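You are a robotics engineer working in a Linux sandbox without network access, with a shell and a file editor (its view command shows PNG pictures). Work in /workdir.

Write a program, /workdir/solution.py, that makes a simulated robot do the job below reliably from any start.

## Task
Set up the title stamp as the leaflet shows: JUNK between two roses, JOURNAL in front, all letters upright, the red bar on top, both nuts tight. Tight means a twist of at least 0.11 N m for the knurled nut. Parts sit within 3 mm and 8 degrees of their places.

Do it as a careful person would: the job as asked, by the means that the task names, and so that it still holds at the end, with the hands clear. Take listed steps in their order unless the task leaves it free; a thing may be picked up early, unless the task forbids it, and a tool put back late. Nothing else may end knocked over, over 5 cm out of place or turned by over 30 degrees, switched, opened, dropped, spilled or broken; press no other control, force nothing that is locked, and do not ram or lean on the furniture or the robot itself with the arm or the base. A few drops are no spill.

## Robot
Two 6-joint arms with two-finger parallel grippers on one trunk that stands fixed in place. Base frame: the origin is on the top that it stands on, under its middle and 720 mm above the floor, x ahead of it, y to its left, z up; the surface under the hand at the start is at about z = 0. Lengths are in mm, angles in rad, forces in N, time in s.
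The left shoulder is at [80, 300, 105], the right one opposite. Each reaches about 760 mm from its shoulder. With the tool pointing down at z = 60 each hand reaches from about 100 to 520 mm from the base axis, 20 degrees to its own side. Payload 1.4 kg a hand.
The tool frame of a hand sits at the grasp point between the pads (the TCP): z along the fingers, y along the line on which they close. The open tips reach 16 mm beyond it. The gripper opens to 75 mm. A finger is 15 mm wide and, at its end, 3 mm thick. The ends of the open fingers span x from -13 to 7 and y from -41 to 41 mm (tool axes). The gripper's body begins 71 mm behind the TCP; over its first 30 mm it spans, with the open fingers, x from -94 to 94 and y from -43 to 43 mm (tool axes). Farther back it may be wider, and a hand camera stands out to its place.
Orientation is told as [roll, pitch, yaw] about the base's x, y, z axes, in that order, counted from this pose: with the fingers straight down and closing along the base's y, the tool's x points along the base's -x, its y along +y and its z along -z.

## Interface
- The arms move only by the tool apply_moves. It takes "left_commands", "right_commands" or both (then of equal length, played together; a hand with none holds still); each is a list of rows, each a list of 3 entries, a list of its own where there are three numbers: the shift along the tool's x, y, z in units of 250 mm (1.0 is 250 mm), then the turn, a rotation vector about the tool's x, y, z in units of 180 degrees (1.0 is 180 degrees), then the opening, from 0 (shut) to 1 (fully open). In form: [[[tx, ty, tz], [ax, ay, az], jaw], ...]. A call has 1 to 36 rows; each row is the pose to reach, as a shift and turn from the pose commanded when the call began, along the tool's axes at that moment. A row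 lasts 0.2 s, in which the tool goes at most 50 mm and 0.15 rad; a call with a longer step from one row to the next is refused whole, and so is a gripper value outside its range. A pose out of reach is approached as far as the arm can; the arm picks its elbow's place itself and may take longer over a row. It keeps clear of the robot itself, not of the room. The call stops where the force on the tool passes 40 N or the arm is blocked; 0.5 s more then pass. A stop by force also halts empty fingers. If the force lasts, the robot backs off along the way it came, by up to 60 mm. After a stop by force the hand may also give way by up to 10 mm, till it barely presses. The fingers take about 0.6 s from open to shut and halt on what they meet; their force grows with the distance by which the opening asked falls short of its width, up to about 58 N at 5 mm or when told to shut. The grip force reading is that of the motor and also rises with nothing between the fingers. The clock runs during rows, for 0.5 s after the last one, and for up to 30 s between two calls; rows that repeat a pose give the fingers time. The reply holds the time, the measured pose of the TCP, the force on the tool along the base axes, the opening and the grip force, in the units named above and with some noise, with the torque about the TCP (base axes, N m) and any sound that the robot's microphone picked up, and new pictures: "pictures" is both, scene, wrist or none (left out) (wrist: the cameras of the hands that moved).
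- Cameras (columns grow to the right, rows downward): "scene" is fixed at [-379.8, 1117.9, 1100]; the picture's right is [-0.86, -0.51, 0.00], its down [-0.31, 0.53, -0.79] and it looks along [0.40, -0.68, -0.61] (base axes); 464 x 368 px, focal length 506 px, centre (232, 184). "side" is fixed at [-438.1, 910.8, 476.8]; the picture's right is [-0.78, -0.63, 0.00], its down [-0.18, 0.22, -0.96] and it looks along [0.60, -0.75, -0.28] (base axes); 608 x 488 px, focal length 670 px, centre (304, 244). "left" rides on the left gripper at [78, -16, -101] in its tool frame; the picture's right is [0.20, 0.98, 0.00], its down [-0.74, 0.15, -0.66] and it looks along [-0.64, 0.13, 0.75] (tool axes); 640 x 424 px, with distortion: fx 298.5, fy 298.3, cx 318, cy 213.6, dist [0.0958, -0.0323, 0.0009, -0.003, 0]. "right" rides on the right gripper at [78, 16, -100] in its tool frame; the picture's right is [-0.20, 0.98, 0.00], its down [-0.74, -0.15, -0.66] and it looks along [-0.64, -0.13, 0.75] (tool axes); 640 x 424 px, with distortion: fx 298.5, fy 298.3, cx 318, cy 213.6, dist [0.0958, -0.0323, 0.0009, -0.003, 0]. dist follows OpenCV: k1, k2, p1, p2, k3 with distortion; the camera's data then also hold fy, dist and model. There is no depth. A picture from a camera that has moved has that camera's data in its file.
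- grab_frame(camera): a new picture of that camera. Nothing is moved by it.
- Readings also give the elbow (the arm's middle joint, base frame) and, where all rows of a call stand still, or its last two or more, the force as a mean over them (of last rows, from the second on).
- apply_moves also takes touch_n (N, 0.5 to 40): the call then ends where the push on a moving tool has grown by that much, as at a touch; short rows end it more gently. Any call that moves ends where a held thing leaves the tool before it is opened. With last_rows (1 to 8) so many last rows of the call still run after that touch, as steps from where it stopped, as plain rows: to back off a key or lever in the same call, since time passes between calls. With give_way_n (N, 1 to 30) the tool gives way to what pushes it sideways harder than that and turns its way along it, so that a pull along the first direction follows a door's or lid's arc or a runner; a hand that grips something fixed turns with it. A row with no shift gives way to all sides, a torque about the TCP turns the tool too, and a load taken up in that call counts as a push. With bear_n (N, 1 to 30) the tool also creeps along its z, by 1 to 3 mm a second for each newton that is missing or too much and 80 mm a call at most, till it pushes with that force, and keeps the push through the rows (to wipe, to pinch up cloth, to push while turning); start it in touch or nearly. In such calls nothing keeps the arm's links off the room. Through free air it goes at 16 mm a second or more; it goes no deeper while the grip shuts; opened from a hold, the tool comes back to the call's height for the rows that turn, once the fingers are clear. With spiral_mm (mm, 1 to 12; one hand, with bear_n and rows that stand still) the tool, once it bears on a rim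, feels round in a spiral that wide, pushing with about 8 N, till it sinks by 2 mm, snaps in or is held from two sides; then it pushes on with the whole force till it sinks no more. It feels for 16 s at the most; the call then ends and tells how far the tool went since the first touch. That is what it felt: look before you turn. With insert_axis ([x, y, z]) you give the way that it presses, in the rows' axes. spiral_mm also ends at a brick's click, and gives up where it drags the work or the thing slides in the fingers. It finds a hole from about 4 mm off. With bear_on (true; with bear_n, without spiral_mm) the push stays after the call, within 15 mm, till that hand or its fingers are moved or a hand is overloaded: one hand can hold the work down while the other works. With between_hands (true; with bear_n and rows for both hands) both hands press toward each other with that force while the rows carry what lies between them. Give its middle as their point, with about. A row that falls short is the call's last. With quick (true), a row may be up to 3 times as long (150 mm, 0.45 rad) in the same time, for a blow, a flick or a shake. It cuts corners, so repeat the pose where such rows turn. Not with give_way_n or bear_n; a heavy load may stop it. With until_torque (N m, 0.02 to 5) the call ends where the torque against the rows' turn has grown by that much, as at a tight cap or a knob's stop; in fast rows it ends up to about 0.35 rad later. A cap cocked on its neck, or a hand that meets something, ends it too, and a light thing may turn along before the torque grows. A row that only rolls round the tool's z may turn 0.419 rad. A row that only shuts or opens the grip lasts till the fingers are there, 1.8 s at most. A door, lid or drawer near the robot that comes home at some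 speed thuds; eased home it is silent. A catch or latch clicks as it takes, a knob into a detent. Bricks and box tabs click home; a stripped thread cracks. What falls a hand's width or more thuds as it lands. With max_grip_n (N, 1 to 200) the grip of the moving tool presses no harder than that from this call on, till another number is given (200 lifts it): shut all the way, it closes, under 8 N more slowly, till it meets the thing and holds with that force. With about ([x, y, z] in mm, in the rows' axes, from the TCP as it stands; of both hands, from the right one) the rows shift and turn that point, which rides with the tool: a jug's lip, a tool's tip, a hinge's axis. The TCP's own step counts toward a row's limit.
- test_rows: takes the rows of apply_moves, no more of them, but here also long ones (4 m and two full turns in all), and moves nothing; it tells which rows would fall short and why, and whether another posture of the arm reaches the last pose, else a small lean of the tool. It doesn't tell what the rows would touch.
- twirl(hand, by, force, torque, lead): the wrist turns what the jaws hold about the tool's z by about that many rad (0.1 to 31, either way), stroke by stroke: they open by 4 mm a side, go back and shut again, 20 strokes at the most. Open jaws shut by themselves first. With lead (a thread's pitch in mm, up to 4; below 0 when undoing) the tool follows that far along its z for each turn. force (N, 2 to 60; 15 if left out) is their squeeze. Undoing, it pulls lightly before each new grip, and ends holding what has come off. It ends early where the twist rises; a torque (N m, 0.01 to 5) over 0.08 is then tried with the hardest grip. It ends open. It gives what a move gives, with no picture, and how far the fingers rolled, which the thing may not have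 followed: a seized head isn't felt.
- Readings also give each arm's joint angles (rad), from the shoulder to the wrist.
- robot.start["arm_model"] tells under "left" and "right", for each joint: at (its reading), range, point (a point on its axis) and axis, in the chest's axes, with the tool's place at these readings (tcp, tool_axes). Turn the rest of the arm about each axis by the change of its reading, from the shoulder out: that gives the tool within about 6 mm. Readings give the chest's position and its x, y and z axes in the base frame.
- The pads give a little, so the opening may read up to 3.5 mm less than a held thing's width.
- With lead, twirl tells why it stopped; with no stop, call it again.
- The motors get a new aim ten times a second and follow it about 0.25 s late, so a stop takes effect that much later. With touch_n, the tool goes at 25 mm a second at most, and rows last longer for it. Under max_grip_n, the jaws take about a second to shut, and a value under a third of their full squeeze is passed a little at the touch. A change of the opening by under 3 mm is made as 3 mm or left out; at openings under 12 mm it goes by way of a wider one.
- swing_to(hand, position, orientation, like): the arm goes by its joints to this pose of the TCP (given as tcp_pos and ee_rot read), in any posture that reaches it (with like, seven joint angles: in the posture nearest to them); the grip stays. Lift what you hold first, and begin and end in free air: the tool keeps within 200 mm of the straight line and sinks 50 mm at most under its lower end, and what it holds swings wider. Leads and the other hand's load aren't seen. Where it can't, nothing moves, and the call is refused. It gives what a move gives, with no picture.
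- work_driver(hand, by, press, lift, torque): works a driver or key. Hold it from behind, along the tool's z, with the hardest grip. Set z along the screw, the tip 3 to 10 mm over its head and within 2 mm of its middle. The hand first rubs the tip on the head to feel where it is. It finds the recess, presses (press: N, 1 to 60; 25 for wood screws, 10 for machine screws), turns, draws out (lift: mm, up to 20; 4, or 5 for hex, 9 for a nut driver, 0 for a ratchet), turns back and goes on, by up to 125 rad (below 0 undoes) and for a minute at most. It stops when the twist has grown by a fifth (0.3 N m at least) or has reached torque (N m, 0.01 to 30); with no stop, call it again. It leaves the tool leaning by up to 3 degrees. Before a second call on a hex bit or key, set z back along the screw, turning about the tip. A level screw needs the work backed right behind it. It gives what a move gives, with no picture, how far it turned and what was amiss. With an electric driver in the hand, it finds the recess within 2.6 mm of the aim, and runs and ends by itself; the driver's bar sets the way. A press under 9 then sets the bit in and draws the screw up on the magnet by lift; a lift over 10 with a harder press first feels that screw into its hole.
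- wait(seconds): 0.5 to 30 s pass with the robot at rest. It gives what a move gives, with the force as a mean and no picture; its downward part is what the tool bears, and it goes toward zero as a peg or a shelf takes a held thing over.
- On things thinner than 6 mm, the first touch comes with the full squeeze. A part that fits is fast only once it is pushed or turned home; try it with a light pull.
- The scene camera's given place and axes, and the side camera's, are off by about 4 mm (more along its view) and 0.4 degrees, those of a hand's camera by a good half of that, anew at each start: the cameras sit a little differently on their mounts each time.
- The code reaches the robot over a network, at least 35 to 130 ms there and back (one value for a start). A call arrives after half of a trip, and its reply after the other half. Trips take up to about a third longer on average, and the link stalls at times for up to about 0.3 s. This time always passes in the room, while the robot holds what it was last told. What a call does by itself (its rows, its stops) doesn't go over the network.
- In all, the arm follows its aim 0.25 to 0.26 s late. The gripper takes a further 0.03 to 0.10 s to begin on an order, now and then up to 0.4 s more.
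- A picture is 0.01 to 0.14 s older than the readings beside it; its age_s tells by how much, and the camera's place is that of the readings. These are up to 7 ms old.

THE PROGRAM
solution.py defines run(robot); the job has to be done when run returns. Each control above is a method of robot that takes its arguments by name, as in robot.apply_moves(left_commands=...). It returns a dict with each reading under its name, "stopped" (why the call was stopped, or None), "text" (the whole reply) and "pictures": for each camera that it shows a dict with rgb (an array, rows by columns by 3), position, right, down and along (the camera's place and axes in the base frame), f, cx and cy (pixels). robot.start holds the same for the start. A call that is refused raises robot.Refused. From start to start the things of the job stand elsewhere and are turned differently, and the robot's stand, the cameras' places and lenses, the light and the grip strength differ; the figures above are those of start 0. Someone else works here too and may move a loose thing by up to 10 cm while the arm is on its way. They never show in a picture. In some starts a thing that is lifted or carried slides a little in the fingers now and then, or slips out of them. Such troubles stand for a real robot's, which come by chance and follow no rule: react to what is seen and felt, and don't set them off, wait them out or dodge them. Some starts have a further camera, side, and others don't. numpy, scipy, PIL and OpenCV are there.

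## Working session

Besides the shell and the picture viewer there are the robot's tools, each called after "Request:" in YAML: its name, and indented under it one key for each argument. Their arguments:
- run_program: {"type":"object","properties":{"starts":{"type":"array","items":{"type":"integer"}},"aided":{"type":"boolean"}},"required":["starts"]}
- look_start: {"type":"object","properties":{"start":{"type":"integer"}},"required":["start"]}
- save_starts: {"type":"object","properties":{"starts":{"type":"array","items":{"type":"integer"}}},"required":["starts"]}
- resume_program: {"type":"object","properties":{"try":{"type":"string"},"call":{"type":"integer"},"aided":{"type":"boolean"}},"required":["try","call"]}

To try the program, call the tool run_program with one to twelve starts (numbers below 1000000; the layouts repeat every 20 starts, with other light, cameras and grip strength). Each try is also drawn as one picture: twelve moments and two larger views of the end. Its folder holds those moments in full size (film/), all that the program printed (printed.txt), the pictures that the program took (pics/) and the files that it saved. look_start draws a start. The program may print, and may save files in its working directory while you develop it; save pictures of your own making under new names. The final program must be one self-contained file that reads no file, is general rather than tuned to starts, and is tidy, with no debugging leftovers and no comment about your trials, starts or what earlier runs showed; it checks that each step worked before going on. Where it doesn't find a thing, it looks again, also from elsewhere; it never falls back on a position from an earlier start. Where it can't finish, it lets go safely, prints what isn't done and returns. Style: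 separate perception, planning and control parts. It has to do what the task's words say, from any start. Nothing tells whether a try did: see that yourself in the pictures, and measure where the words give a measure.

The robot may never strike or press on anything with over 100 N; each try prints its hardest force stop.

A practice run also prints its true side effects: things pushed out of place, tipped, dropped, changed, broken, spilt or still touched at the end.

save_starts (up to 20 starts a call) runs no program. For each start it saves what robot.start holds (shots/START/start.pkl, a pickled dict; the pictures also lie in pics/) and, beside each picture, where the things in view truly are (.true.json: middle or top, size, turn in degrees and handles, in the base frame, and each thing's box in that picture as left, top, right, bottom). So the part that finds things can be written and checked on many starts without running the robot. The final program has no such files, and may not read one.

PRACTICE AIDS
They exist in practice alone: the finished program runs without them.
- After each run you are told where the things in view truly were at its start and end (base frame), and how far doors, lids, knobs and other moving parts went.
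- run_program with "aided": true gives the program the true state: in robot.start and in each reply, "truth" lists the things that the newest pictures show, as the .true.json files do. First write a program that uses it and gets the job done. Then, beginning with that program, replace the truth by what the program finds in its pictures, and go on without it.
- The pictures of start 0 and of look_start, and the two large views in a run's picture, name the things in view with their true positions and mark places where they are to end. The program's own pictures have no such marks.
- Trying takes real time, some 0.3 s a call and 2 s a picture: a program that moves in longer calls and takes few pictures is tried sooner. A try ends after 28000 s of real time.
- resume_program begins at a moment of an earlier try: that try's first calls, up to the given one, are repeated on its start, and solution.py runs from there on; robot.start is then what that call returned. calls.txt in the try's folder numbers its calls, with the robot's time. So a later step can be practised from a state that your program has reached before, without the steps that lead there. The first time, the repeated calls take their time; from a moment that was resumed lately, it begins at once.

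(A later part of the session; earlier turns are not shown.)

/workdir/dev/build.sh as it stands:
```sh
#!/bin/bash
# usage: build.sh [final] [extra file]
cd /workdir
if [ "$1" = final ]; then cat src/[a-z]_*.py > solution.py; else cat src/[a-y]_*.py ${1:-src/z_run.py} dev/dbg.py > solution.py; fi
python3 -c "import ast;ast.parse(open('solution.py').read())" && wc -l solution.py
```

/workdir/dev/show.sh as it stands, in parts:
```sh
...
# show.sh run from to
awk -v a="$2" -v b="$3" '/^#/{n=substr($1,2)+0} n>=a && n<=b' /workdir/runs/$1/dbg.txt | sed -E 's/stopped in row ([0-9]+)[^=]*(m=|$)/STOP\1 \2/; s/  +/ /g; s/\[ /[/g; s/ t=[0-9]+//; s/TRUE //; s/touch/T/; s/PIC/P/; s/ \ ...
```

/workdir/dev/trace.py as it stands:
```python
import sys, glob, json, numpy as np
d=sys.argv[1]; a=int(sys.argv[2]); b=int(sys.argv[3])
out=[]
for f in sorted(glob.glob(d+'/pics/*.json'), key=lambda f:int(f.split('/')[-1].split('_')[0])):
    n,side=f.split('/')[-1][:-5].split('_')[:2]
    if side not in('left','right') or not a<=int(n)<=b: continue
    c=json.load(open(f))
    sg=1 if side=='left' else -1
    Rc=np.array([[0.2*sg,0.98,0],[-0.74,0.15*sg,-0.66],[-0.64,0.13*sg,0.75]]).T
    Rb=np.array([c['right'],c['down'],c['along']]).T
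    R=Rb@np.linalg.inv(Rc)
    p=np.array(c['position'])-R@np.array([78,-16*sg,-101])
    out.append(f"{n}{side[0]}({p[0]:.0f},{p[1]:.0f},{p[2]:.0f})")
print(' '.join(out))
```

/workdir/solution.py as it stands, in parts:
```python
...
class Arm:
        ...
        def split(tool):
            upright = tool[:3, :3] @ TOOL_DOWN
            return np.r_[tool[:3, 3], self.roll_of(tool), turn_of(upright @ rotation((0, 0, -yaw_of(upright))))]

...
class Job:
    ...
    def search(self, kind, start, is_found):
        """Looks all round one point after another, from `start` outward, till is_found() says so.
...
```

View /tmp/a.png

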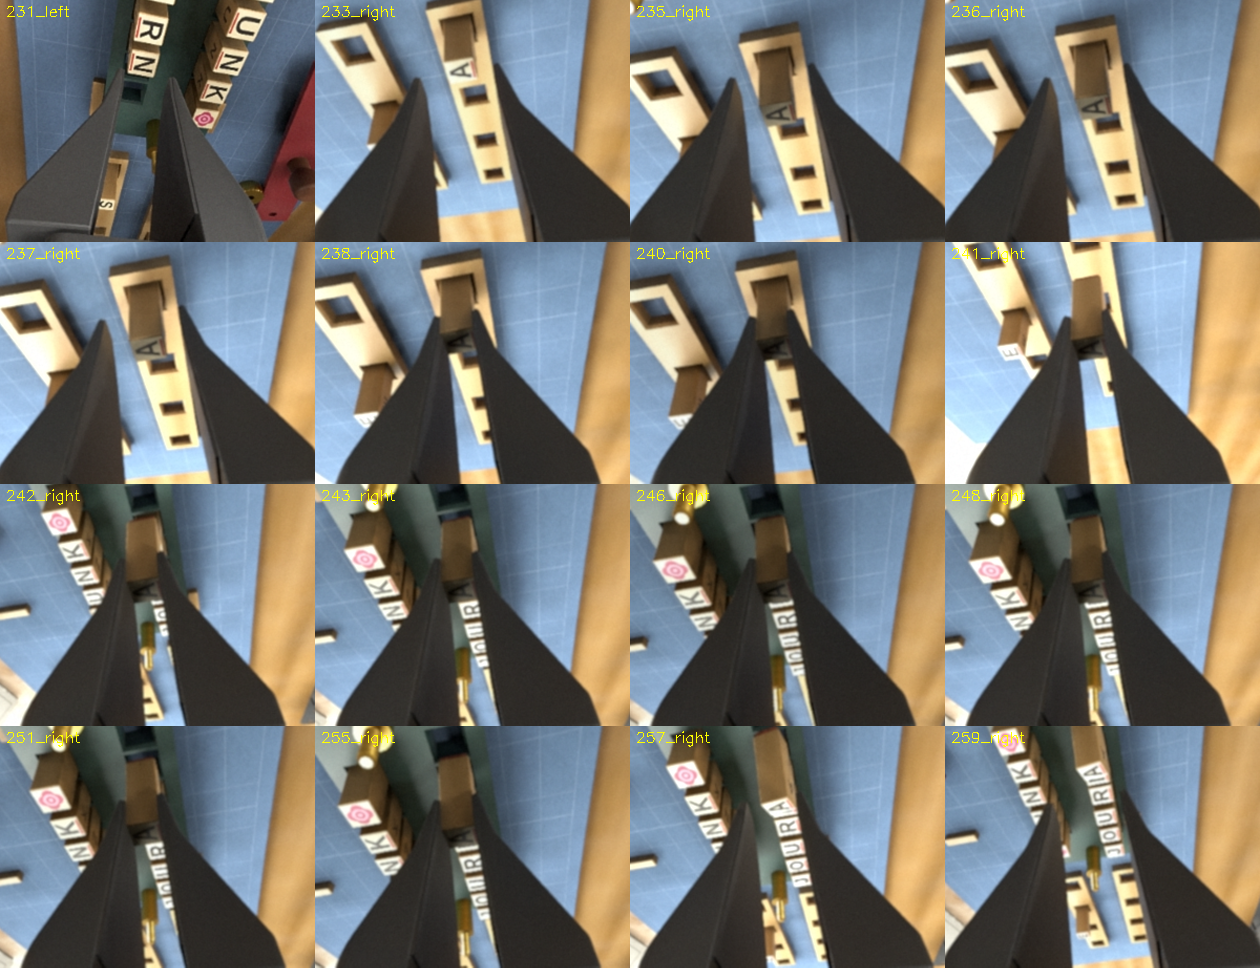

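```bash
cd /workdir && sed -n '250,258p' runs/035_start1129/calls.txt | cut -c1-300; cat src/h_find.py; cat exp/replay.txt; printf 'exec(open("/workdir/src/z_run.py").read())\nCAP = 1000\n' > exp/cap.py; dev/build.sh exp/cap.py
```

```text
250 562.2 s apply_moves
251 563.5 s apply_moves
252 564.7 s apply_moves
253 568.6 s apply_moves
254 571.3 s apply_moves
255 574.0 s apply_moves
256 584.4 s apply_moves
257 587.1 s apply_moves
258 589.8 s apply_moves
# ======================================================================================
# Perception: finding the loose things
# ======================================================================================

def red_cue(colours):
    """How much each pixel looks like the bar's paint or a stamp's rubber, from 0 to 1."""
    red, green, blue = np.moveaxis(np.log(colours + 0.03), -1, 0)
    return np.clip((red - 1.5 * green + 0.5 * blue - 0.14) / 0.18, 0, 1)


def brass_cue(colours):
    return np.clip((np.log((colours[..., 1] + 0.03) / (colours[..., 2] + 0.03)) - 0.5) / 0.25, 0, 1)


def wood_cue(colours):
    warmth = np.log((colours[..., 0] + 0.03) / (colours[..., 2] + 0.03))
    return np.clip((warmth + 0.15) / 0.25, 0, 1) * (1 - red_cue(colours))


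def cue_at(views, cue, points, obstacles, unseen=0.5):
    """The mean of a cue at each point over the views that show it, or `unseen` where none does."""
    seen = np.array([view.sees(points, obstacles) for view in views])
    values = np.array([cue(sample(view.image, view.project(points))) for view in views])
    return ((seen * values).sum(0) + 0.1 * unseen) / (seen.sum(0) + 0.1)


def find_spots(views, cue, blur, known, before_mat=False):
    """The points, best first, at which the cue shows in several views, outside the known boxes.

    before_mat: a view counts only where it sees the point against the mat.
    """
    centre = np.mean([carry(view.camera, (0, -60, 200)) for view in views], axis=0)
    steps = np.arange(-170, 171, 2.5)
    grid = np.stack(np.meshgrid(centre[0] + steps, centre[1] + steps, np.arange(5.0, 66, 3), indexing="ij"), -1)
    votes = []
    for view in views:
        image, eye = cue(view.image) * view.free, view.camera[:3, 3]
        for box in known:
            corners = view.project(Box(box.middle, box.half + 1).points(30))
            cv2.fillConvexPoly(image, cv2.convexHull(np.round(corners).astype(np.int32)), 0)
        pixels = view.project(grid)
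        votes.append(sample(cv2.GaussianBlur(image, (0, 0), blur), pixels) * view.shows(pixels))
        if before_mat:
            behind = eye + (grid - eye) * (eye[2] - MAT_Z) / (eye[2] - grid[..., 2:])
            votes[-1] *= ((behind > MAT.low + 8) & (behind < MAT.high - 8))[..., :2].all(-1)
    agreed = np.sum(votes, axis=0) - np.max(votes, axis=0)
    peaks = (agreed == ndimage.maximum_filter(agreed, (7, 7, 9))) & (agreed > 0.12)
    return [point for point in grid[peaks][np.argsort(-agreed[peaks])] if EASEL.distance(point) > 0]


def leaning_poses(place, tilts, count, rolls=(0,)):
    """Poses at a place with z tilted by these angles, each way round; y is level where the roll is 0."""
    return [pose(place, rotation((0, 0, yaw)) @ rotation((0, tilt, 0)) @ rotation((0, 0, roll)))
            for tilt in np.radians(tilts) for roll in np.radians(rolls)
            for yaw in np.linspace(0, 2 * np.pi, 1 + int(count * np.sin(tilt)), endpoint=False)]


def depth_in(points, obstacles):
    """How deep each of the points lies in an obstacle; negative where it is free."""
    return -np.min([box.distance(points) for box in obstacles], axis=0)


def best_fit(views, guesses, prior, obstacles, merit):
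    """Fits each guess of a thing to the views; returns the best one, refined, or None if it is poor."""
    def fitted(thing, covariance):
        fit = fit_lying(views, thing, covariance, obstacles)
        thing = thing.moved_to(fit.pose)
        points = np.concatenate([box.points() for box in thing.boxes()])
        inside = depth_in(points, obstacles + GROUND).max()
        astray = max(-inside, inside - 4, depth_in(points, FIXED_BOXES + GROUND).max())     # afloat, or in something
        return fit.support * merit(thing) - 0.05 * max(0, astray - 1) - 3 / (fit.count + 1), thing

    fits = sorted((fitted(guess, prior) for guess in guesses), key=lambda entry: -entry[0])
    score, thing = max((fitted(thing, prior / 5) for _, thing in fits[:4]), key=lambda entry: entry[0])
    return thing if score > 0.5 else None


def settled(thing, obstacles):
    """A thing that stands about upright, set straight on what is under it."""
    if thing.is_upright():
        thing.pose = level_pose(*thing.pose[:3, 3], yaw_of(thing.pose))
        foot = carry(thing.pose, (0, 0, 2 * thing.MIDDLE[2]))
        tops = np.array([MAT_Z] + [box.top for box in obstacles + GROUND if box.distance(foot) < 3])
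        gap = min(tops - foot[2], key=abs)
        thing.pose[2, 3] += gap * (abs(gap) < 3.5)
    return thing


def fit_fallen_stamp(views, spot, depths, obstacles):
    """The stamp that passes through this point at about one of these depths below its top, or None."""
    core = np.array([(x, y, z) for z in np.linspace(-34, -4, 6) for x, y in itertools.product((3, -3), repeat=2)])
    normals = np.repeat([(1, 0, 0), (-1, 0, 0), (0, 1, 0), (0, -1, 0), (0, 0, -1), (0, 0, -1)], 3, axis=0)
    rubber = normals * (6.5, 6.5, 1) + (0, 0, 1.2 - STAMP_LENGTH) + np.cross(normals, (1, 1, 1)) * np.tile(
        [[-3], [0], [3]], (6, 1)) * (1, 1, 0)

    def redness(place):
        points, total = carry(place, rubber), 0.0
        for view in views:
            toward = ((carry(inverse(place), view.camera[:3, 3]) - rubber) * normals).sum(1) > 40
            total += (red_cue(sample(view.image, view.project(points))) - 0.3) @ (toward & view.sees(points, obstacles))
        return total

    def either_way(place):
        return place, place @ pose((0, 0, RUBBER_THICK - STAMP_LENGTH)) @ turned((0, np.pi, 0))

    def merit(stamp):
        wood = cue_at(views, wood_cue, carry(stamp.pose, core), obstacles, 0.8).mean()
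        return wood * np.clip(0.75 + max(map(redness, either_way(stamp.pose))) / 12, 0, 1)

    places = [place @ pose((0, 0, depth)) for depth in depths
              for place in leaning_poses(spot - (0, 0, 2), range(10, 171, 20), 23, (0, 30, -30))]
    points = np.array([carry(place, core) for place in places])
    costs = (0.15 * np.maximum(0, depth_in(points, obstacles + GROUND).max(1) - 1)
             - cue_at(views, wood_cue, points, obstacles).mean(1)
             + [0.05 * abs(place[2, 2]) + 0.2 * abs(place[2, 1]) for place in places])
    guesses = [Stamp(places[i]) for i in np.argsort(costs)[:36]]
    stamp = best_fit(views, guesses, spread(2.5, (7, 7, 10)), obstacles, merit)
    return stamp and Stamp(max(either_way(stamp.pose), key=redness))


def standing_stamps(views, obstacles):
    """The stamps whose labels show in two of the views, at whatever height they stand."""
    sightings = [(view.camera[:3, 3], label) for view in views for z in (LABEL_Z, LABEL_Z + 13)
                 for label in find_labels(view, z)]
    pairs = []
    for (eye, label), (other_eye, other) in itertools.combinations(sightings, 2):
        if label.glyph == other.glyph and np.linalg.norm(eye - other_eye) > 30:
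            ray = label.pose[:3, 3] - eye
            (step, _), gap = nearest_approach(eye, ray, other_eye, other.pose[:3, 3] - other_eye)
            place = pose(eye + step * ray, label.pose[:3, :3])
            if gap < 1.5 and LABEL_Z - 9 < place[2, 3] < LABEL_Z + 20:
                pairs.append((label.score + other.score, Stamp(place, label.glyph)))
    return [settled(stamp, obstacles) for _, stamp in sorted(pairs, key=lambda pair: -pair[0])]


def find_stamps(views, known):
    """The stamps, standing or fallen, that several views show besides the known things."""
    found = []

    def others():
        return known + boxes_of(found)

    def try_spots(spots, depths):
        for spot in spots:
            if depth_in(spot, boxes_of(found) + [TABLE]) < -4:
                found.extend(filter(None, [fit_fallen_stamp(views, spot, depths, FIXED_BOXES + others())]))

    for stamp in standing_stamps(views, FIXED_BOXES):
        if depth_in(stamp.middle(), others() + GROUND) < -3:
            fit = fit_lying(views, stamp, spread(0.7, 1), FIXED_BOXES + others())
            if fit.support > 0.6:
                found.append(stamp)
            else:
                try_spots([stamp.pose[:3, 3]], [0])
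    try_spots(find_spots(views, red_cue, 2, others())[:5], [STAMP_LENGTH - 1])
    try_spots(find_spots(views, wood_cue, 4, others() + WOODEN_BOXES + STUD_BOXES, True)[:2], [8, 20, 32])
    return [stamp for stamp in found if stamp.glyph or not stamp.is_upright()]


def flat_nuts(view, obstacles):
    """The nuts that lie flat on the mat."""
    z = MAT_Z + NUT_HEIGHT
    points, colours, seen = plan_view(view, z, 1.1 * (view.camera[2, 3] - z))
    radius = np.hypot(*np.mgrid[-15:16, -15:16])
    shape = np.float32((radius > NUT_HOLE_R) & (radius < NUT_R))
    brass = np.pad(colours @ np.float32((0.3, 1, -0.5)), 15, mode="edge")
    likeness = cv2.matchTemplate(brass, shape, cv2.TM_CCOEFF_NORMED) * cv2.erode(np.uint8(seen), np.ones((13, 13)))
    nuts = []
    for row, column in np.argwhere((likeness == cv2.dilate(likeness, np.ones((15, 15)))) & (likeness > 0.45)):
        fit = fit_lying([view], Nut(pose(points[row, column])), spread((1.5, 1.5, 0.01), 0.01), obstacles)
        if fit.count >= 36 and fit.support > 0.6 and fit.met[fit.edges[:, 9] == DARK].sum() >= 10:
            nuts.append(Nut(fit.pose))
    return nuts


def find_nuts(views, known):
    """The nuts that several views show besides the known things, however they lie."""
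    ring = [(8 * np.cos(angle), 8 * np.sin(angle), -NUT_HEIGHT / 2) for angle in np.arange(8) * np.pi / 4]
    obstacles, found = FIXED_BOXES + known, []

    def merit(nut):
        return min(1.0, 0.8 + cue_at(views, brass_cue, carry(nut.pose, ring), obstacles).mean())

    spots = find_spots(views, brass_cue, 6, known + STUD_BOXES)[:3]
    for spot in spots + [nut.middle() for view in views for nut in flat_nuts(view, obstacles)]:
        if depth_in(spot, known + boxes_of(found) + [TABLE]) < -2:
            guesses = [Nut(place @ pose(-np.array(Nut.MIDDLE))) for place in leaning_poses(spot, (0, 28, 56, 84), 13)]
            found += filter(None, [best_fit(views, guesses, spread(3, (9, 9, 0.01)), obstacles, merit)])
    return [settled(nut, obstacles) for nut in found]


def red_strip(views, z):
    """How well the red in the views fits a level strip of the bar's size at this height, and its best pose."""
    cell, evidence = 2.0, 0
    middle = np.mean([carry(view.camera, (0, -60, 200)) for view in views], axis=0)
    steps = np.arange(-110, 111) * cell
    points = np.stack(np.broadcast_arrays(middle[0] + steps[:, None], middle[1] + steps, float(z)), -1)
    for view in views:
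        pixels = view.project(points)
        red, green, blue = np.moveaxis(sample(view.image, pixels) + 0.02, -1, 0)
        is_red = (red > 1.2 * np.maximum(green, blue)) & (red - green > 2.5 * (green - blue))
        evidence += np.float32(is_red - 0.4) * view.shows(pixels) * (points[..., 0] < EASEL_X)
    if (evidence > 0).sum() < 200:
        return 0.0, None
    steps, guesses = np.arange(-55, 56) * cell, []
    for yaw in np.radians(np.arange(-90, 90, 3)):
        across = np.abs(np.cos(yaw) * steps[:, None] + np.sin(yaw) * steps) - BAR_HALF[0]
        along = np.abs(np.cos(yaw) * steps - np.sin(yaw) * steps[:, None]) - BAR_HALF[1]
        outside = np.maximum(across, along)
        shape = np.float32(outside < 0) - np.float32((outside > 2) & (outside < 8))
        _, score, _, (column, row) = cv2.minMaxLoc(cv2.matchTemplate(np.pad(evidence, 55), shape, cv2.TM_CCORR))
        guesses.append((score, level_pose(*points[row, column], yaw)))
    return max(guesses, key=lambda guess: guess[0])


def find_bars(views, known):
    """The bar, in a list, if the views show enough of it. One view will do only while it lies flat and low."""
    heights, turns = [BAR_RESTING_Z - 2], [(0, roll, 0) for roll in (0, 15, -15)]
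    if len(views) > 1:
        heights += [30, 43, 56, 69]
        turns += [(0, roll, 0) for roll in (40, -40, 102, -102, 127, -127)]
        turns += [(pitch, roll, 0) for pitch in (8, -8, 17, -17) for roll in (0, 18, -18)]
    strips = sorted((red_strip(views, z) for z in heights), key=lambda strip: -strip[0])[:2]
    guesses = [Bar(strip @ turned(np.radians(turn))) for score, strip in strips if score > 0 for turn in turns]

    def merit(bar):
        ends = carry(bar.pose, [(0, STUD_Y, 0), (0, -STUD_Y, 0)])
        return float(any(view.sees(ends).any() for view in views))

    bar = guesses and best_fit(views, guesses, spread((4, 5, 4), (3, 8, 2)), FIXED_BOXES + known, merit)
    return [bar] if bar else []


FINDERS = {Stamp: find_stamps, Bar: find_bars, Nut: find_nuts}


023_start44 188
2301 solution.py
```

Request:
run_program:
  starts: [1129]
  aided: true

```text
start 1129: the program ran to its end; ended at 771 s after 432 calls; force stops 0; side effects: none; picture: runs/036_start1129/film.png
truly, at the start (base frame, mm): rose stamp middle [310.0, 275.0, 27.0], turned -90.0 degrees; letter j stamp middle [250.0, 275.0, 27.0], turned -90.0 degrees; letter u stamp middle [250.0, -315.0, 27.0], turned 0.0 degrees; letter n stamp middle [250.0, 175.0, 27.0], turned 0.0 degrees; letter k stamp middle [310.0, -315.0, 27.0], turned -90.0 degrees; rose stamp middle [250.0, -215.0, 27.0], turned -180.0 degrees; letter j stamp middle [250.0, -265.0, 27.0], turned -90.0 degrees; letter o stamp middle [250.0, 225.0, 27.0], turned -90.0 degrees; letter u stamp middle [310.0, 125.0, 27.0], turned -180.0 degrees; letter r stamp middle [310.0, -165.0, 27.0], turned -90.0 degrees; letter n stamp middle [310.0, 225.0, 27.0], turned 0.0 degrees; letter a stamp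 middle [250.0, 125.0, 27.0], turned -90.0 degrees; letter l stamp middle [310.0, -215.0, 27.0], turned -90.0 degrees; pressure bar middle [397.0, -125.0, 28.0], turned -76.0 degrees; knurled nut middle [380.0, 136.0, 12.0], turned -90.0 degrees; knurled nut middle [380.0, -176.0, 12.0], turned -90.0 degrees
truly, at the end (base frame, mm): rose stamp middle [296.0, 28.0, 27.0], turned -180.0 degrees; letter j stamp middle [254.0, 37.0, 27.0], turned -90.0 degrees; letter u stamp middle [296.0, -10.0, 27.0], turned -90.0 degrees; letter n stamp middle [296.0, -30.0, 27.0], turned -90.0 degrees; letter k stamp middle [296.0, -49.0, 27.0], turned -90.0 degrees; rose stamp middle [296.0, -67.0, 27.0], turned -90.0 degrees; letter j stamp middle [296.0, 8.0, 27.0], turned -90.0 degrees; letter o stamp middle [254.0, 18.0, 27.0], turned -90.0 degrees; letter u stamp middle [254.0, -1.0, 27.0], turned -90.0 degrees; letter r stamp middle [254.0, -20.0, 27.0], turned -90.0 degrees; letter n stamp middle [254.0, -39.0, 27.0], turned -90.0 degrees; letter a stamp middle [254.0, -58.0, 27.0], turned -90.0 degrees; letter l stamp middle [254.0, -77.0, 27.0], turned -90.0 degrees; pressure bar middle [275.0, -19.0, 65.0], turned -91.0 degrees; knurled nut middle [276.0, 62.0, 59.0], turned -158.0 degrees; knurled nut middle [275.0, -102.0, 59.0], turned -38.0 degrees
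The title stamp is set up.
```

```bash
cd /workdir && cp dev/solution_final_v2.py solution.py; awk '/^== stamp A/{p=1} /^== stamp L/{p=0} p' runs/036_start1129/dbg.txt | sed -E 's/stopped in row ([0-9]+)[^=]*(m=|$)/STOP\1 \2/; s/  +/ /g; s/\[ /[/g' | cut -c1-190
cat > dev/depths.py <<'EOF'
import sys, glob, re, numpy as np
rows=[]
for f in sorted(glob.glob('runs/*/dbg.txt')):
    if int(f.split('/')[1][:3])<int(sys.argv[1]): continue
    cur=None
    for l in open(f):
        if l.startswith('=='):
            m=re.match(r'== (.*?) (left|right) \[.*?\] -> \[(.*?)\]',l)
            if not m: cur=None; continue
            g=np.array(m[3].split(),float); cur=dict(run=f.split('/')[1],name=m[1],goal=g,z=[],last=None)
            kind='nut' if 'nut' in m[1] else 'bar' if 'bar' in m[1] else 'stamp'
            cur['kind']=kind
            if abs(g[0])<25 and abs(g[1])<90: rows.append(cur)
        elif cur and l.startswith('SETBACK'): cur['sb']=l.strip(); cur=None
        elif cur and ' m=[' in l:
            m=np.array(re.search(r' m=\[(.*?)\]',l)[1].split(),float).reshape(-1,3)
            t=re.search(r'TRUE d=\[(.*?)\]',l)
            cur['z'].append((m[:,2].max(), 'S' if 'spira' in l else 'T' if 'stopped' in l else '', float(t[1].split()[2]) if t else None, l.split()[0]))
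for kind,base,depth in (('stamp',6,16),('bar',48,16.5)):
    R=[r for r in rows if r['kind']==kind and r['z'] and 'sb' not in r]
    fin=np.array([r['z'][-1][0]-base for r in R])
    print(kind,len(R),np.histogram(fin,[-9,-4,-3,-2,-1,0,1,2,3,4,6,8,10,12,14,20,99]))
    for r in R:
        mid=[z for z in r['z'] if 3<z[0]-base<depth-1.5]
        if mid: print(' ',r['run'],r['name'],' '.join(f"{z[0]-base:.1f}{z[1]}"+(f"({z[2]:+.0f})" if z[2] is not None else '') for z in r['z'] if z[0]-base<depth+0.5), r['z'][-1][3])
EOF
python3 dev/depths.py 14
```

```text
== stamp A left [-25.1 145. 48. ] -> [-21.2 -37.7 48. ] tilt 0>0 slant 8>8 w14+16 cost 4.0 holder [-0.3 0.3 0.1] wall 380
#197 t=357 l PIC [-25.1 150.3 80.5] y=-90 [0.5 -7.6] F=[0.1, 0.4, 0.8] w=30.0 
#198 t=359 l touch PIC [-23.6 148.4 52.1] y=-90 [0.1 -8. ] F=[-0.6, 0.1, 0.6] w=30.0 
#199 t=360 l touch PIC [-24.5 147.6 52.6] y=-90 [-0.2 -8.3] F=[0.0, -0.1, -0.6] w=30.0 
#200 t=362 l PIC [-24.5 147.3 53. ] y=-90 [-0.3 -8.3] F=[2.3, -3.0, 0.7] w=13.3 
#201 t=364 l PIC [-24.2 147.3 102.2] y=-90 [-0.3 -8.2] F=[-0.1, 0.1, -1.1] w=13.3 m=[-24.5 144.8 55.2] TRUE d=[0.4 0.2 -0.2] tilt 1 vs 0
#202 t=366 l PIC [-17.5 -34.3 103.7] y=-90 [0.3 -8.7] F=[-0.3, 1.4, -0.7] w=13.3 m=[-17.3 -37.2 56.7] TRUE d=[0.4 1. 0.3] tilt 0 vs 0
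#203 t=367 l PIC [-21.9 -35.2 102.2] y=-90 [-0. -8.2] F=[0.1, 1.2, -0.7] w=13.3 m=[-21.9 -37.7 55.2] TRUE d=[-0.1 0.7 -0.2] tilt 0 vs 0
#204 t=369 l touch PIC [-21.9 -35. 72.1] y=-90 [-0.3 -7.9] F=[0.4, 0.1, 1.1] w=13.3 m=[-22.1 -37.3 25.1] TRUE d=[-0. 0.4 -0.1] tilt 1 vs 0
#205 t=371 l touch PIC [-22. -34.2 70.1] y=-90 [-0.1 -7.8] F=[1.0, -3.0, 1.3] w=13.3 m=[-22.1 -36.4 23.1] TRUE d=[0.1 0.6 -0.1] tilt 1 vs 0
#206 t=373 l touch PIC [-20.8 -36. 73.2] y=-90 [0.1 -8.2] F=[0.7, -2.2, 0.5] w=13.3 m=[-20.7 -38.5 26.2] TRUE d=[-0.2 0.5 -0.2] tilt 0 vs 0
#207 t=375 l touch PIC [-20.9 -36.1 52.9] y=-90 [0.2 -8.5] F=[1.7, -1.8, 2.4] w=13.3 m=[-20.7 -38.8 5.9] TRUE d=[-0.2 0.7 0.1] tilt 0 vs 0
#208 t=376 l [-22.1 -37. 52.4] y=-90 [0. -8.5] F=[-1.1, 2.4, 0.4] w=20.3 
#209 t=377 l PIC [-20.3 -37.3 78.8] y=-90 [0.2 -8.4] F=[-0.3, 0.9, -2.2] w=20.3 
stamp 882 (array([  0,   0,   0,   1, 240, 383, 178,  55,   0,   0,   0,   1,   2,
         3,   0,  19]), array([-9, -4, -3, -2, -1,  0,  1,  2,  3,  4,  6,  8, 10, 12, 14, 20, 99]))
  014_start10 stamp O 16.4T(+1) 9.7T(+0) 4.0(+1) -0.2(+0) #195
  014_start11 stamp O 12.0T(+1) 11.4T(+1) 11.2T(+1) #201
  014_start16 stamp J 13.1T(+1) 12.1T(+1) 12.6T(+0) 11.9T(+0) #33
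  014_start5 stamp O 13.0T(+0) 12.9T(+0) 12.9T(+0) #121
  014_start5 stamp A 3.1(-0) 0.0(+0) #179
  014_start7 rose stamp 3.5(+0) -0.2(+0) #25
  014_start7 stamp U 15.2(-0) 3.2(-0) 0.0(-0) #75
  014_start7 stamp J 15.8(+0) 3.8(+0) 0.0(+0) #126
  014_start7 stamp O 11.8T(+0) 9.8T(+0) 9.1T(+1) #184
  014_start9 stamp O 11.5T(+0) 11.7T(+0) 2.3(+1) #119
  016_start18 stamp N 9.2S(-0) 3.0(+0) 2.3(-0) #71
  016_start3 stamp O 12.1T(-0) 13.0T(-0) 13.1T(-0) #105
  017_start3 stamp O 12.1T(-0) 13.0T(-0) 13.1T(-0) #105
  020_start10 stamp R 3.9(+0) -0.5(+0) #216
  020_start13 stamp N 3.6(-1) 0.4(-0) #198
  020_start15 stamp R 16.3(+1) 3.4(+1) -0.2(+0) #229
  020_start7 stamp U 14.4(-0) 0.8(+0) #87
  020_start7 stamp O 3.1(-0) -0.1(+0) #153
  020_start7 stamp N 3.9(+0) 0.0T(+0) #213
  021_start17 stamp N 3.1(-0) -0.2(+0) #137
  021_start17 stamp A 4.5(+0) -0.3(+0) #2381
  021_start19 stamp L 3.9(+0) -0.2(+0) #278
  022_start40 rose stamp 3.1(-0) -0.1T(+0) #312
  022_start45 stamp N 3.1(-0) 0.3(-0) #236
  022_start46 stamp U 3.1(-0) -0.2(+0) #220
  025_start43 stamp N 16.3(-0) 4.0(-0) 0.1(-0) #93
  025_start53 stamp U 12.4T(+2) 2.4(+2) #59
  025_start59 stamp N 3.5(-0) 0.2(-0) #237
  025_start60 stamp U 3.2(-0) 0.2(-0) #373
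  030_start1119 stamp J 15.5(+0) 3.3(+1) -0.1(+0) #46
bar 69 (array([ 0,  0,  0,  0,  1, 42, 24,  1,  0,  0,  0,  1,  0,  0,  0,  0]), array([-9, -4, -3, -2, -1,  0,  1,  2,  3,  4,  6,  8, 10, 12, 14, 20, 99]))
  014_start10 pressure bar -10.8(+0) 16.6T(+1) 16.2T(+1) 12.5S(+1) 8.2T(+2) 8.0T(+1) #309
  032_start1119 pressure bar -11.9 0.8 3.3 0.8 #42
```

```bash
cd /workdir && cat src/d_kit.py | sed -n '1,201p'; sed -n '1,80p' src/c_edges.py; cat runs/035_start1129/pics/259_right.json
```

```text
# ======================================================================================
# Perception: where the camera is
# ======================================================================================

TABLE = Box.standing(0, 0, (900, 900), 0, -50)
MAT = Box.standing(np.mean(MAT_X), 0, (np.ptp(MAT_X) / 2, MAT_Y[1]), MAT_Z, -50)
EASEL = Box(pose((EASEL_X, 0, 0)) @ turned((0, EASEL_LEAN, 0)) @ pose((50, 0, 150)), (50, 230, 190))
STUD_BOXES = [Box.standing(0, y, (radius, radius), top) for y in (STUD_Y, -STUD_Y)
              for radius, top in ((SHOULDER_R, SHOULDER_Z), (THREAD_R, STUD_Z))]
WOODEN_BOXES = [Box.standing(*block) for block in BLOCKS] + [Box.standing(x, y, RACK_HALF, RACK_Z) for x, y in RACKS]
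FIXED_BOXES = STUD_BOXES + WOODEN_BOXES + [Box.standing(0, 0, HOLDER_HALF, HOLDER_Z)]
GROUND = [TABLE, MAT]


def grid_edges():
    rows = []
    for x, y in itertools.product(GRID_X, GRID_Y):
        if x + 20 < MAT_X[1]:
            rows += edge_line((x, y, MAT_Z), (x + 20, y, MAT_Z), (0, 1, 0), LINE, 20)
        if y + 20 < MAT_Y[1]:
            rows += edge_line((x, y, MAT_Z), (x, y + 20, MAT_Z), (1, 0, 0), LINE, 20)
    return np.array(rows)


GRID_EDGES = grid_edges()


def kit_edges(view, holder, obstacles, with_grid=True):
    """The edges of the mat, the holder and the racks that the view should show."""
    eye = view.camera[:3, 3]
    parts = [edge_rectangle(np.mean(MAT_X), 0, MAT_Z, (np.ptp(MAT_X) / 2, MAT_Y[1]), BLUE, 14)]
    parts.append(moved_edges(holder.edges(eye), holder.pose))
    parts += [slab_edges(edge_rectangle(x, y, RACK_Z, RACK_HALF, WOOD), RACK_Z - MAT_Z, eye) for x, y in RACKS]
    edges = np.concatenate(parts + [GRID_EDGES] * with_grid)
    edges = edges[np.linalg.norm(edges[:, :3] - eye, axis=1) < 2.0 * eye[2]]
    edges = edges[view.sees(edges[:, :3])]
    seen = np.ones(len(edges), bool)
    for end in (1, -1):
        seen &= view.sees(edges[:, :3] + end * edges[:, 3:6], FIXED_BOXES + list(obstacles))
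    return edges[seen]


def fit_camera(view, prior, holder, obstacles, with_grid=True):
    """Moves view.camera, known to within the covariance `prior`, to where the picture was taken."""
    start = view.camera
    sight = view, kit_edges(view, holder, obstacles, with_grid), np.eye(4)
    fit = EdgeFit([sight], lambda x: inverse(nudged(start, x)), prior)
    view.camera = nudged(start, fit.values)
    return fit


def colour_tints(image):
    """How blue and how green each pixel is, whatever its brightness."""
    red, green, blue = np.moveaxis(image + 0.03, -1, 0)
    return np.stack([(blue - red) / (blue + red), 2 * (2 * green - red - blue) / (red + green + blue)], -1)


def find_kit(view):
    """Rough poses of the kit in the frame of the readings, by its colours; the best comes first."""
    cell, half = 2.5, 120
    centre = view.read[:2, 3] + 140 * view.read[:2, 2] / np.linalg.norm(view.read[:2, 2])
    steps = np.arange(-half, half + 1) * cell
    ground = np.stack(np.broadcast_arrays(centre[0] + steps[:, None], centre[1] + steps, 14.0), -1)
    pixels = view.pixels(carry(inverse(view.read), ground))
    valid = view.shows(pixels) & (np.linalg.norm(ground - view.read[:3, 3], axis=-1) < 1.8 * view.read[2, 3])
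    tints = colour_tints(sample(cv2.GaussianBlur(view.image, (0, 0), 1.2), pixels))
    tints = np.clip(tints - np.median(tints[valid], 0), -0.5, 0.5)
    tints = ((tints - tints[valid].mean(0)) * valid[..., None]).astype(np.float32)
    found = []
    across = np.arange(-half - 100, half + 101) * cell, np.arange(-half - 200, half + 201) * cell
    for yaw in np.radians(np.arange(-24, 25, 3)):
        x = np.abs(np.cos(yaw) * across[0][:, None] + np.sin(yaw) * across[1] - np.mean(MAT_X))
        y = np.abs(np.cos(yaw) * across[1] - np.sin(yaw) * across[0][:, None])
        along = np.cos(yaw) * across[0][:, None] + np.sin(yaw) * across[1]
        drawing = np.zeros(x.shape + (2,), np.float32) + np.float32((-0.3, 0))
        drawing[(x < np.ptp(MAT_X) / 2) & (y < MAT_Y[1])] = (0.3, 0)
        drawing[(np.abs(along) < HOLDER_HALF[0]) & (y < HOLDER_HALF[1])] = (0.05, 0.6)
        for rack_x, rack_y in RACKS:
            drawing[(np.abs(along - rack_x) < RACK_HALF[0]) & (np.abs(y - abs(rack_y)) < RACK_HALF[1])] = (-0.3, 0)
        _, score, _, (column, row) = cv2.minMaxLoc(cv2.matchTemplate(drawing, tints, cv2.TM_CCORR))
        place = centre - cell * np.array([row - 100, column - 200])
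        found.append((score, level_pose(*place, 0, yaw)))
    return [kit for _, kit in sorted(found, key=lambda entry: -entry[0])]


class Tracker:
    """Kalman filter for how one arm's readings differ from the truth.

    Its state: the kit's pose, each joint's offset and how that changes with the joint's angle,
    the camera's offset on its mount, and each joint's play, which is forgotten as the joint moves.
    """
    KIT, OFFSET, SLOPE, MOUNT, PLAY = (slice(6 * i, 6 * i + 6) for i in range(5))
    PLAY_SPREAD = np.radians([0.2, 0.15, 0.15, 0.2, 0.2, 0.3])

    def __init__(self, kinematics, kit):
        self.kinematics, self.kit = kinematics, kit
        self.angles = self.middle = kinematics.rest
        self.state = np.zeros(30)
        self.covariance = np.diag(np.r_[np.diag(spread((25, 25, 3), (0.3, 0.3, 4))), np.radians([1.5] * 6) ** 2,
                                        [0.008 ** 2] * 6, np.diag(spread(2.5, 0.3)), self.PLAY_SPREAD ** 2])

    def correct(self, read, angles, state=None):
        """The true pose, in the kit frame, of something on the hand with this pose by the readings."""
        state = self.state if state is None else state
        error = state[self.OFFSET] + state[self.SLOPE] * (angles - self.middle) + state[self.PLAY]
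        bend = self.kinematics.forward(angles + error) @ inverse(self.kinematics.forward(angles))
        return inverse(nudged(self.kit, state[self.KIT])) @ bend @ read

    def camera(self, read, angles, state=None):
        state = self.state if state is None else state
        return self.correct(read, angles, state) @ nudged(np.eye(4), state[self.MOUNT])

    def readings_for(self, camera, nominal):
        """The joint readings at which the camera has this pose, and their margin to the limits."""
        state = self.state
        tool = nudged(self.kit, state[self.KIT]) @ camera @ inverse(nominal @ nudged(np.eye(4), state[self.MOUNT]))
        angles = self.kinematics.solve(tool)
        if angles is None:
            return None, -1.0
        angles = angles - state[self.OFFSET] - state[self.SLOPE] * (angles - self.middle) - state[self.PLAY]
        return angles, self.kinematics.margin(angles)

    def _linearised(self, read, angles):
        guess = self.camera(read, angles)
        columns = [twist_to(guess, self.camera(read, angles, self.state + d)) for d in 1e-4 * np.eye(30)]
        return guess, np.transpose(columns) / 1e-4

    def predict(self, read, angles):
        """The camera's likely pose at these readings, and its covariance."""
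        keep = np.ones(30)
        keep[self.PLAY] = 0.8 * np.exp(-np.abs(angles - self.angles) / 0.03)
        self.state, self.angles = self.state * keep, angles
        self.covariance = self.covariance * np.outer(keep, keep)
        self.covariance[self.PLAY, self.PLAY] += np.diag((1 - keep[self.PLAY] ** 2) * self.PLAY_SPREAD ** 2)
        guess, jacobian = self._linearised(read, angles)
        return guess, jacobian @ self.covariance @ jacobian.T

    def learn(self, read, angles, camera, noise):
        before = self.state
        for _ in range(2):
            guess, jacobian = self._linearised(read, angles)
            gain = self.covariance @ jacobian.T @ np.linalg.inv(jacobian @ self.covariance @ jacobian.T + noise)
            self.state = before + gain @ (twist_to(guess, camera) + jacobian @ (self.state - before))
        self.covariance = self.covariance - gain @ jacobian @ self.covariance
        self.covariance = (self.covariance + self.covariance.T) / 2


def lock_on(view, kinematics):
    """A tracker from a first view of the holder, or None if the kit isn't found in it."""
    best = None
    for kit in find_kit(view)[:3]:
        view.camera = inverse(kit) @ view.read
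        lever = np.eye(6)
        lever[:3, 3:] = np.cross(np.eye(3), view.camera[:3, :3] @ (0, 0.3, -1) * view.camera[2, 3]).T
        fit = fit_camera(view, lever @ spread((4, 4, 7), (2.5, 2.5, 1.5)) @ lever.T, Holder(), [], with_grid=False)
        if fit.count and (best is None or fit.score > best[0].score):
            best = fit, kit, view.camera
    if best is None:
        return None
    fit, kit, view.camera = best
    pockets = fit.met[fit.edges[:, 9] == DARK]
    if fit.support < 0.6 or pockets.sum() < 30 or pockets.mean() < 0.7:
        return None
    fit = fit_camera(view, spread(2, 0.6), Holder(), [])
    tracker = Tracker(kinematics, kit)
    angles = view.angles[kinematics.joints]
    tracker.predict(view.read, angles)
    tracker.learn(view.read, angles, view.camera, 4 * fit.covariance + spread(0.1, 0.03))
    view.fitted = True
    return tracker


def locate(view, tracker, holder, obstacles):
    """Sets view.camera from the readings and the picture; view.fitted tells if the picture helped.

    The grid looks the same one square off, so a fit counts only if the other edges bear it out.
    """
    angles = view.angles[tracker.kinematics.joints]
    guess, covariance = tracker.predict(view.read, angles)

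    def search_near():
        fit = fit_camera(view, 2 * covariance + spread(0.5, 0.15), holder, obstacles)
        solid = fit.met[fit.edges[:, 9] != LINE]
        return fit.count >= 30 and fit.support >= 0.35 and (len(solid) < 15 or solid.mean() > 0.45) and fit

    def search_far():
        fit_camera(view, 4 * covariance + spread((7, 7, 1), 0.3), holder, obstacles, with_grid=False)
        fit = fit_camera(view, spread(1.5, 0.4), holder, obstacles)
        solid = fit.met[fit.edges[:, 9] != LINE]
        return fit.support >= 0.6 and solid.sum() >= 30 and solid.mean() > 0.7 and fit

    for search in (search_near, search_far) if covariance[:2, :2].trace() < 2.5 ** 2 else (search_far, search_near):
        view.camera = guess
        found = search()
        if found:
            tracker.learn(view.read, angles, view.camera, 4 * found.covariance + spread(0.1, 0.03))
            view.fitted = True
            return
    view.camera = guess


# ======================================================================================
# Perception: pictures and edge fitting
# ======================================================================================

# Kinds of edge, named after what lies inside: how the logarithms of red, green and blue change on
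# the way out. A line is a light stroke on the mat; a crease may go either way.
LINE, CREASE, DARK, GREEN, WOOD, LIGHT, RED, BLUE = range(8)
EDGE_COLOUR = np.array([[0, 0, 0], [0, 0, 0], [.33, .34, .33], [0, -1, 1], [-.5, 0, .5],
                        [0, -1, 0], [-.5, .5, 0], [.5, 0, -.5]], np.float32)


def sample(image, pixels):
    """Bilinear samples of an image at an array of pixel positions."""
    count = pixels.size // 2
    grid = np.zeros((count // 512 + 1, 512, 2), np.float32)
    grid.reshape(-1, 2)[:count] = pixels.reshape(-1, 2)
    values = cv2.remap(image, grid, None, cv2.INTER_LINEAR, borderMode=cv2.BORDER_REPLICATE)
    return values.reshape((-1,) + image.shape[2:])[:count].reshape(pixels.shape[:-1] + image.shape[2:])


class View:
    """One picture of a wrist camera. `read` is its pose by the motors, `camera` that in the kit frame."""

    def __init__(self, picture, side, reply):
        self.side, self.opening = side, reply[side + "_width"]
        self.angles = np.array(reply[side + "_joint angles"])
        self.image = picture["rgb"].astype(np.float32) / 255
        self.focal = np.array([picture["f"], picture.get("fy", picture["f"])])
        self.centre = np.array([picture["cx"], picture["cy"]])
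        self.distortion = np.array(picture.get("dist", np.zeros(5)), float)
        axes = np.transpose([picture["right"], picture["down"], picture["along"]])
        self.read = pose(picture["position"], Rotation.from_matrix(axes).as_matrix())
        self.camera = self.read
        self.free = np.ones(self.image.shape[:2], np.uint8)
        self.fitted = False

    def pixels(self, points):
        """Pixel positions of points given in the camera's frame."""
        depth = np.maximum(points[..., 2], 1.0)
        x, y = points[..., 0] / depth, points[..., 1] / depth
        k1, k2, p1, p2, k3 = self.distortion
        r2 = np.minimum(x * x + y * y, 2.2)
        gain = 1 + r2 * (k1 + r2 * (k2 + r2 * k3))
        bent = np.stack([x * gain + 2 * p1 * x * y + p2 * (r2 + 2 * x * x),
                         y * gain + 2 * p2 * x * y + p1 * (r2 + 2 * y * y)], -1)
        return bent * self.focal + self.centre

    def project(self, points):
        return self.pixels(carry(inverse(self.camera), points))

    def mask_hand(self, mount):
        """Marks the pixels that the hand itself covers; mount is the camera's pose in the tool frame."""
        self.free[:] = 1
        self.free[335:] = 0
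        for sign in (1, -1):
            for upper, lower in zip(FINGER, FINGER[1:]):
                corners = [(x, sign * (self.opening / 2 + y), z) for z, far, thick in (upper, lower)
                           for x, y in ((FINGER_NEAR, 0), (FINGER_NEAR, thick), (far, 0), (far, thick / 2))]
                outline = np.round(self.pixels(carry(inverse(mount), corners))).astype(np.int32)
                cv2.fillConvexPoly(self.free, cv2.convexHull(outline), 0)
        self.free = cv2.erode(self.free, np.ones((5, 5)), borderValue=0)

    def shows(self, pixels):
        return sample(self.free, pixels) > 0

    def sees(self, points, obstacles=()):
        """Which points of the kit frame are in plain sight."""
        points = np.asarray(points, float)
        seen = self.shows(self.project(points))
        for box in obstacles:
            seen &= ~box.hides(self.camera[:3, 3], points)
        return seen


def edge_line(start, end, outward, kind, piece=8.0, trim=1.5):
    """A straight edge as rows of: middle, half span, outward direction, kind."""
    start, end = np.array(start, float), np.array(end, float)
    length = np.linalg.norm(end - start)
    count = max(1, round((length - 2 * trim) / piece))
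    along, half = (end - start) / length, (length - 2 * trim) / count / 2
{"position": [233.0, -154.5, 204.5], "right": [-0.9741, 0.2199, 0.0515], "down": [0.174, 0.5851, 0.792], "along": [0.144, 0.7806, -0.6083], "f": 298.5, "cx": 318.0, "cy": 213.6, "fy": 298.3, "dist": [0.0958, -0.0323, 0.0009, -0.003, 0], "model": "radial", "age_s": 0.03}
```

```bash
cd /workdir && python3 dev/trace.py runs/035_start1129 257 356 | fold -w 220; cat src/f_labels.py | sed -n '60,174p'
```

```text
257r(250,-58,94) 259r(251,-57,121) 260r(247,-50,131) 261r(248,-59,130) 262r(250,-59,130) 263r(242,-60,131) 265r(243,-64,131) 266r(246,-66,130) 267r(319,-58,132) 268r(318,-65,131) 269r(321,-67,129) 272r(165,-61,134) 274r(
165,-62,131) 276r(169,-65,131) 281l(254,30,131) 282l(249,30,131) 283l(247,26,131) 285r(245,-151,131) 286r(244,-153,129) 287r(247,-156,129) 290l(330,31,131) 291l(321,30,129) 292l(321,24,130) 295r(251,-48,91) 297r(251,-48,
119) 298r(246,-42,133) 299r(246,-47,131) 300r(251,-49,131) 301r(242,-59,132) 302r(244,-64,131) 303r(245,-66,130) 305r(320,-58,132) 306r(319,-65,130) 307r(321,-67,130) 311l(256,30,132) 312l(247,30,131) 313l(246,26,130) 31
5r(248,-48,93) 317r(248,-47,120) 320r(247,-41,133) 321r(248,-48,131) 322r(250,-48,129) 323r(243,-60,131) 324r(244,-65,131) 325r(245,-64,130) 326r(320,-59,131) 328r(318,-65,130) 329r(321,-67,130) 332l(254,31,130) 333l(249
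,30,131) 335l(246,27,130) 340r(226,-59,133) 342r(165,-64,130) 344r(169,-65,131) 348l(328,32,132) 349l(321,30,130) 350l(321,24,130) 352r(251,-49,92) 354r(252,-48,120)

def label_features(patches):
    """Patches of ink on LABEL_GRID as unit vectors without their smooth part; faint ones come out shorter."""
    layers = np.swapaxes(patches, 1, 2).reshape(-1, len(SMOOTH))
    vectors = (layers - layers @ SMOOTH @ SMOOTH.T).reshape(len(patches), -1)
    return vectors / np.maximum(np.linalg.norm(vectors, axis=1, keepdims=True), 0.25)


def label_templates(glyph):
    """The label's features at each quarter turn that looks different."""
    upright = ink(draw_label(glyph), 0.5)[8:-8, 8:-8]
    return label_features(np.array([np.rot90(upright, quarter).reshape(-1, 2)
                                    for quarter in range(1 if glyph == "*" else 4)]))


TEMPLATES = {glyph: label_templates(glyph) for glyph in [*STROKES, "*"]}


class Label:
    """A label as read in one picture. The x axis of its pose points to the letter's top."""

    def __init__(self, view, glyph, place, score):
        self.glyph, self.pose, self.score, self.margin = glyph, place, score, 0.0
        paper = np.percentile(sample(view.image, view.project(carry(place, LABEL_GRID))), 80, axis=0)
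        strip = [[(x, y, 0) for y in np.linspace(-4, 4, 9)] for x in (-5.4, -5.8, -6.2)]
        red, green, blue = (sample(view.image, view.project(carry(place, strip))).mean(1) / (paper + 1e-3)).T
        self.underline = (red - green - 1.5 * np.abs(green - blue)).max()

    def merit(self):
        """The match, with a bonus for a red line under a letter that reads the same upside down."""
        return self.score + (self.glyph in "NOS") * np.clip(2 * self.underline, -0.05, 0.05)

    def is_clear(self):
        return self.score > (0.7 if self.glyph == "*" else 0.8) and self.margin > 0.06


class LabelReader:
    """Reads a label that lies in the plane of the pose `guess`, within `span` of its origin."""
    CELL = 0.25

    def __init__(self, view, guess, span):
        self.view, self.guess, self.shifts = view, guess, np.arange(-span, span + 0.1)
        self.half = int((span + 12) / self.CELL)
        steps = np.arange(-self.half, self.half + 1) * self.CELL
        plane = carry(guess, np.stack(np.broadcast_arrays(steps, steps[:, None], 0.0), -1))
        self.ink = ink(cv2.GaussianBlur(sample(view.image, view.project(plane)), (0, 0), 0.8), self.CELL)

    def _search(self, middle, shifts, turns, templates):
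        """For each template, the best of these places round the middle, and its score."""
        trials = middle + np.array(list(itertools.product(shifts, shifts, turns)))
        cos, sin = np.cos(trials[:, 2:]), np.sin(trials[:, 2:])
        x, y = LABEL_GRID[:, 0], LABEL_GRID[:, 1]
        pixels = np.stack([trials[:, :1] + cos * x - sin * y, trials[:, 1:2] + sin * x + cos * y], -1)
        scores = label_features(sample(self.ink, pixels / self.CELL + self.half)) @ templates.T
        return trials[scores.argmax(0)], scores.max(0)

    def _refine(self, glyph, quarter, place):
        for shift, turn in ((0.6, 0.12), (0.3, 0.06), (0.15, 0.03), (0.07, 0.015)):
            (place,), (score,) = self._search(place, (-shift, 0, shift), (-turn, 0, turn), TEMPLATES[glyph][[quarter]])
        return Label(self.view, glyph, self.guess @ level_pose(*place[:2], 0, place[2] + quarter * np.pi / 2), score)

    def is_washed_out(self):
        """Whether glare has turned the place plain white."""
        colours = sample(self.view.image, self.view.project(carry(self.guess, LABEL_GRID)))
        return np.percentile(colours.mean(1), 25) > 0.8

    def follow(self, glyph):
        """The best match of a label that is known to stand about upright."""
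        (place,), _ = self._search(0, self.shifts, np.radians([-12, 0, 12]), TEMPLATES[glyph][:1])
        return self._refine(glyph, 0, place)

    def read(self):
        """The best reading among all glyphs and turns."""
        names = [(glyph, quarter) for glyph, turns in TEMPLATES.items() for quarter in range(len(turns))]
        places, scores = self._search(0, self.shifts, np.radians(np.arange(-30, 46, 15)),
                                      np.concatenate(list(TEMPLATES.values())))
        entries = np.argsort(-scores)[:3 if scores.max() > 0.55 else 1]
        best, *others = sorted((self._refine(*names[i], places[i]) for i in entries), key=lambda label: -label.merit())
        rivals = [other for other in others if other.glyph != best.glyph or other.pose[:3, 0] @ best.pose[:3, 0] < 0.7]
        if rivals:
            best.margin = best.merit() - rivals[0].merit()
        return best


def plan_view(view, z, reach, cell=1.0):
    """The picture laid onto a level plane of the kit frame: its points, colours and which are seen."""
    eye = view.camera[:3, 3]
    middle = np.clip(eye[0], *MAT_X)
    xs = np.arange(max(middle - reach, MAT_X[0] - 90), min(middle + reach, MAT_X[1] + 10), cell)
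    ys = np.arange(eye[1] - reach, eye[1] + reach, cell)
    points = np.stack(np.broadcast_arrays(xs[:, None], ys, float(z)), -1)
    pixels = view.project(points)
    seen = view.shows(pixels) & (np.linalg.norm(points[..., :2] - eye[:2], axis=-1) < reach)
    return points, sample(view.image, pixels), seen


def find_labels(view, z=LABEL_Z):
    """All labels that a picture shows clearly on stamps that stand with their tops at this height."""
    points, colours, seen = plan_view(view, z, 1.3 * (view.camera[2, 3] - z))
    whole = cv2.erode(seen.astype(np.uint8), np.ones((13, 13)), borderValue=0) > 0
    pale = colours.min(2)
    paper = cv2.morphologyEx(pale, cv2.MORPH_CLOSE, np.ones((5, 5)))
    inside = cv2.blur(paper, (11, 11))
    around = (23 ** 2 * cv2.blur(paper, (23, 23)) - 15 ** 2 * cv2.blur(paper, (15, 15))) / (23 ** 2 - 15 ** 2)
    likeness = (cv2.blur(paper - pale, (11, 11)) + 0.03) * np.maximum(inside - around, 0) * inside
    likeness = cv2.GaussianBlur(likeness * whole, (0, 0), 1.0)
    peaks = np.argwhere((likeness == cv2.dilate(likeness, np.ones((13, 13)))) & whole)
    labels = []
    for row, column in sorted(peaks.tolist(), key=lambda peak: -likeness[tuple(peak)])[:15]:
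        label = LabelReader(view, pose(points[row, column]), 4).read()
        if label.is_clear() and view.sees(carry(label.pose, LABEL_GRID[::5])).mean() > 0.95:
            labels.append(label)
    return labels
```

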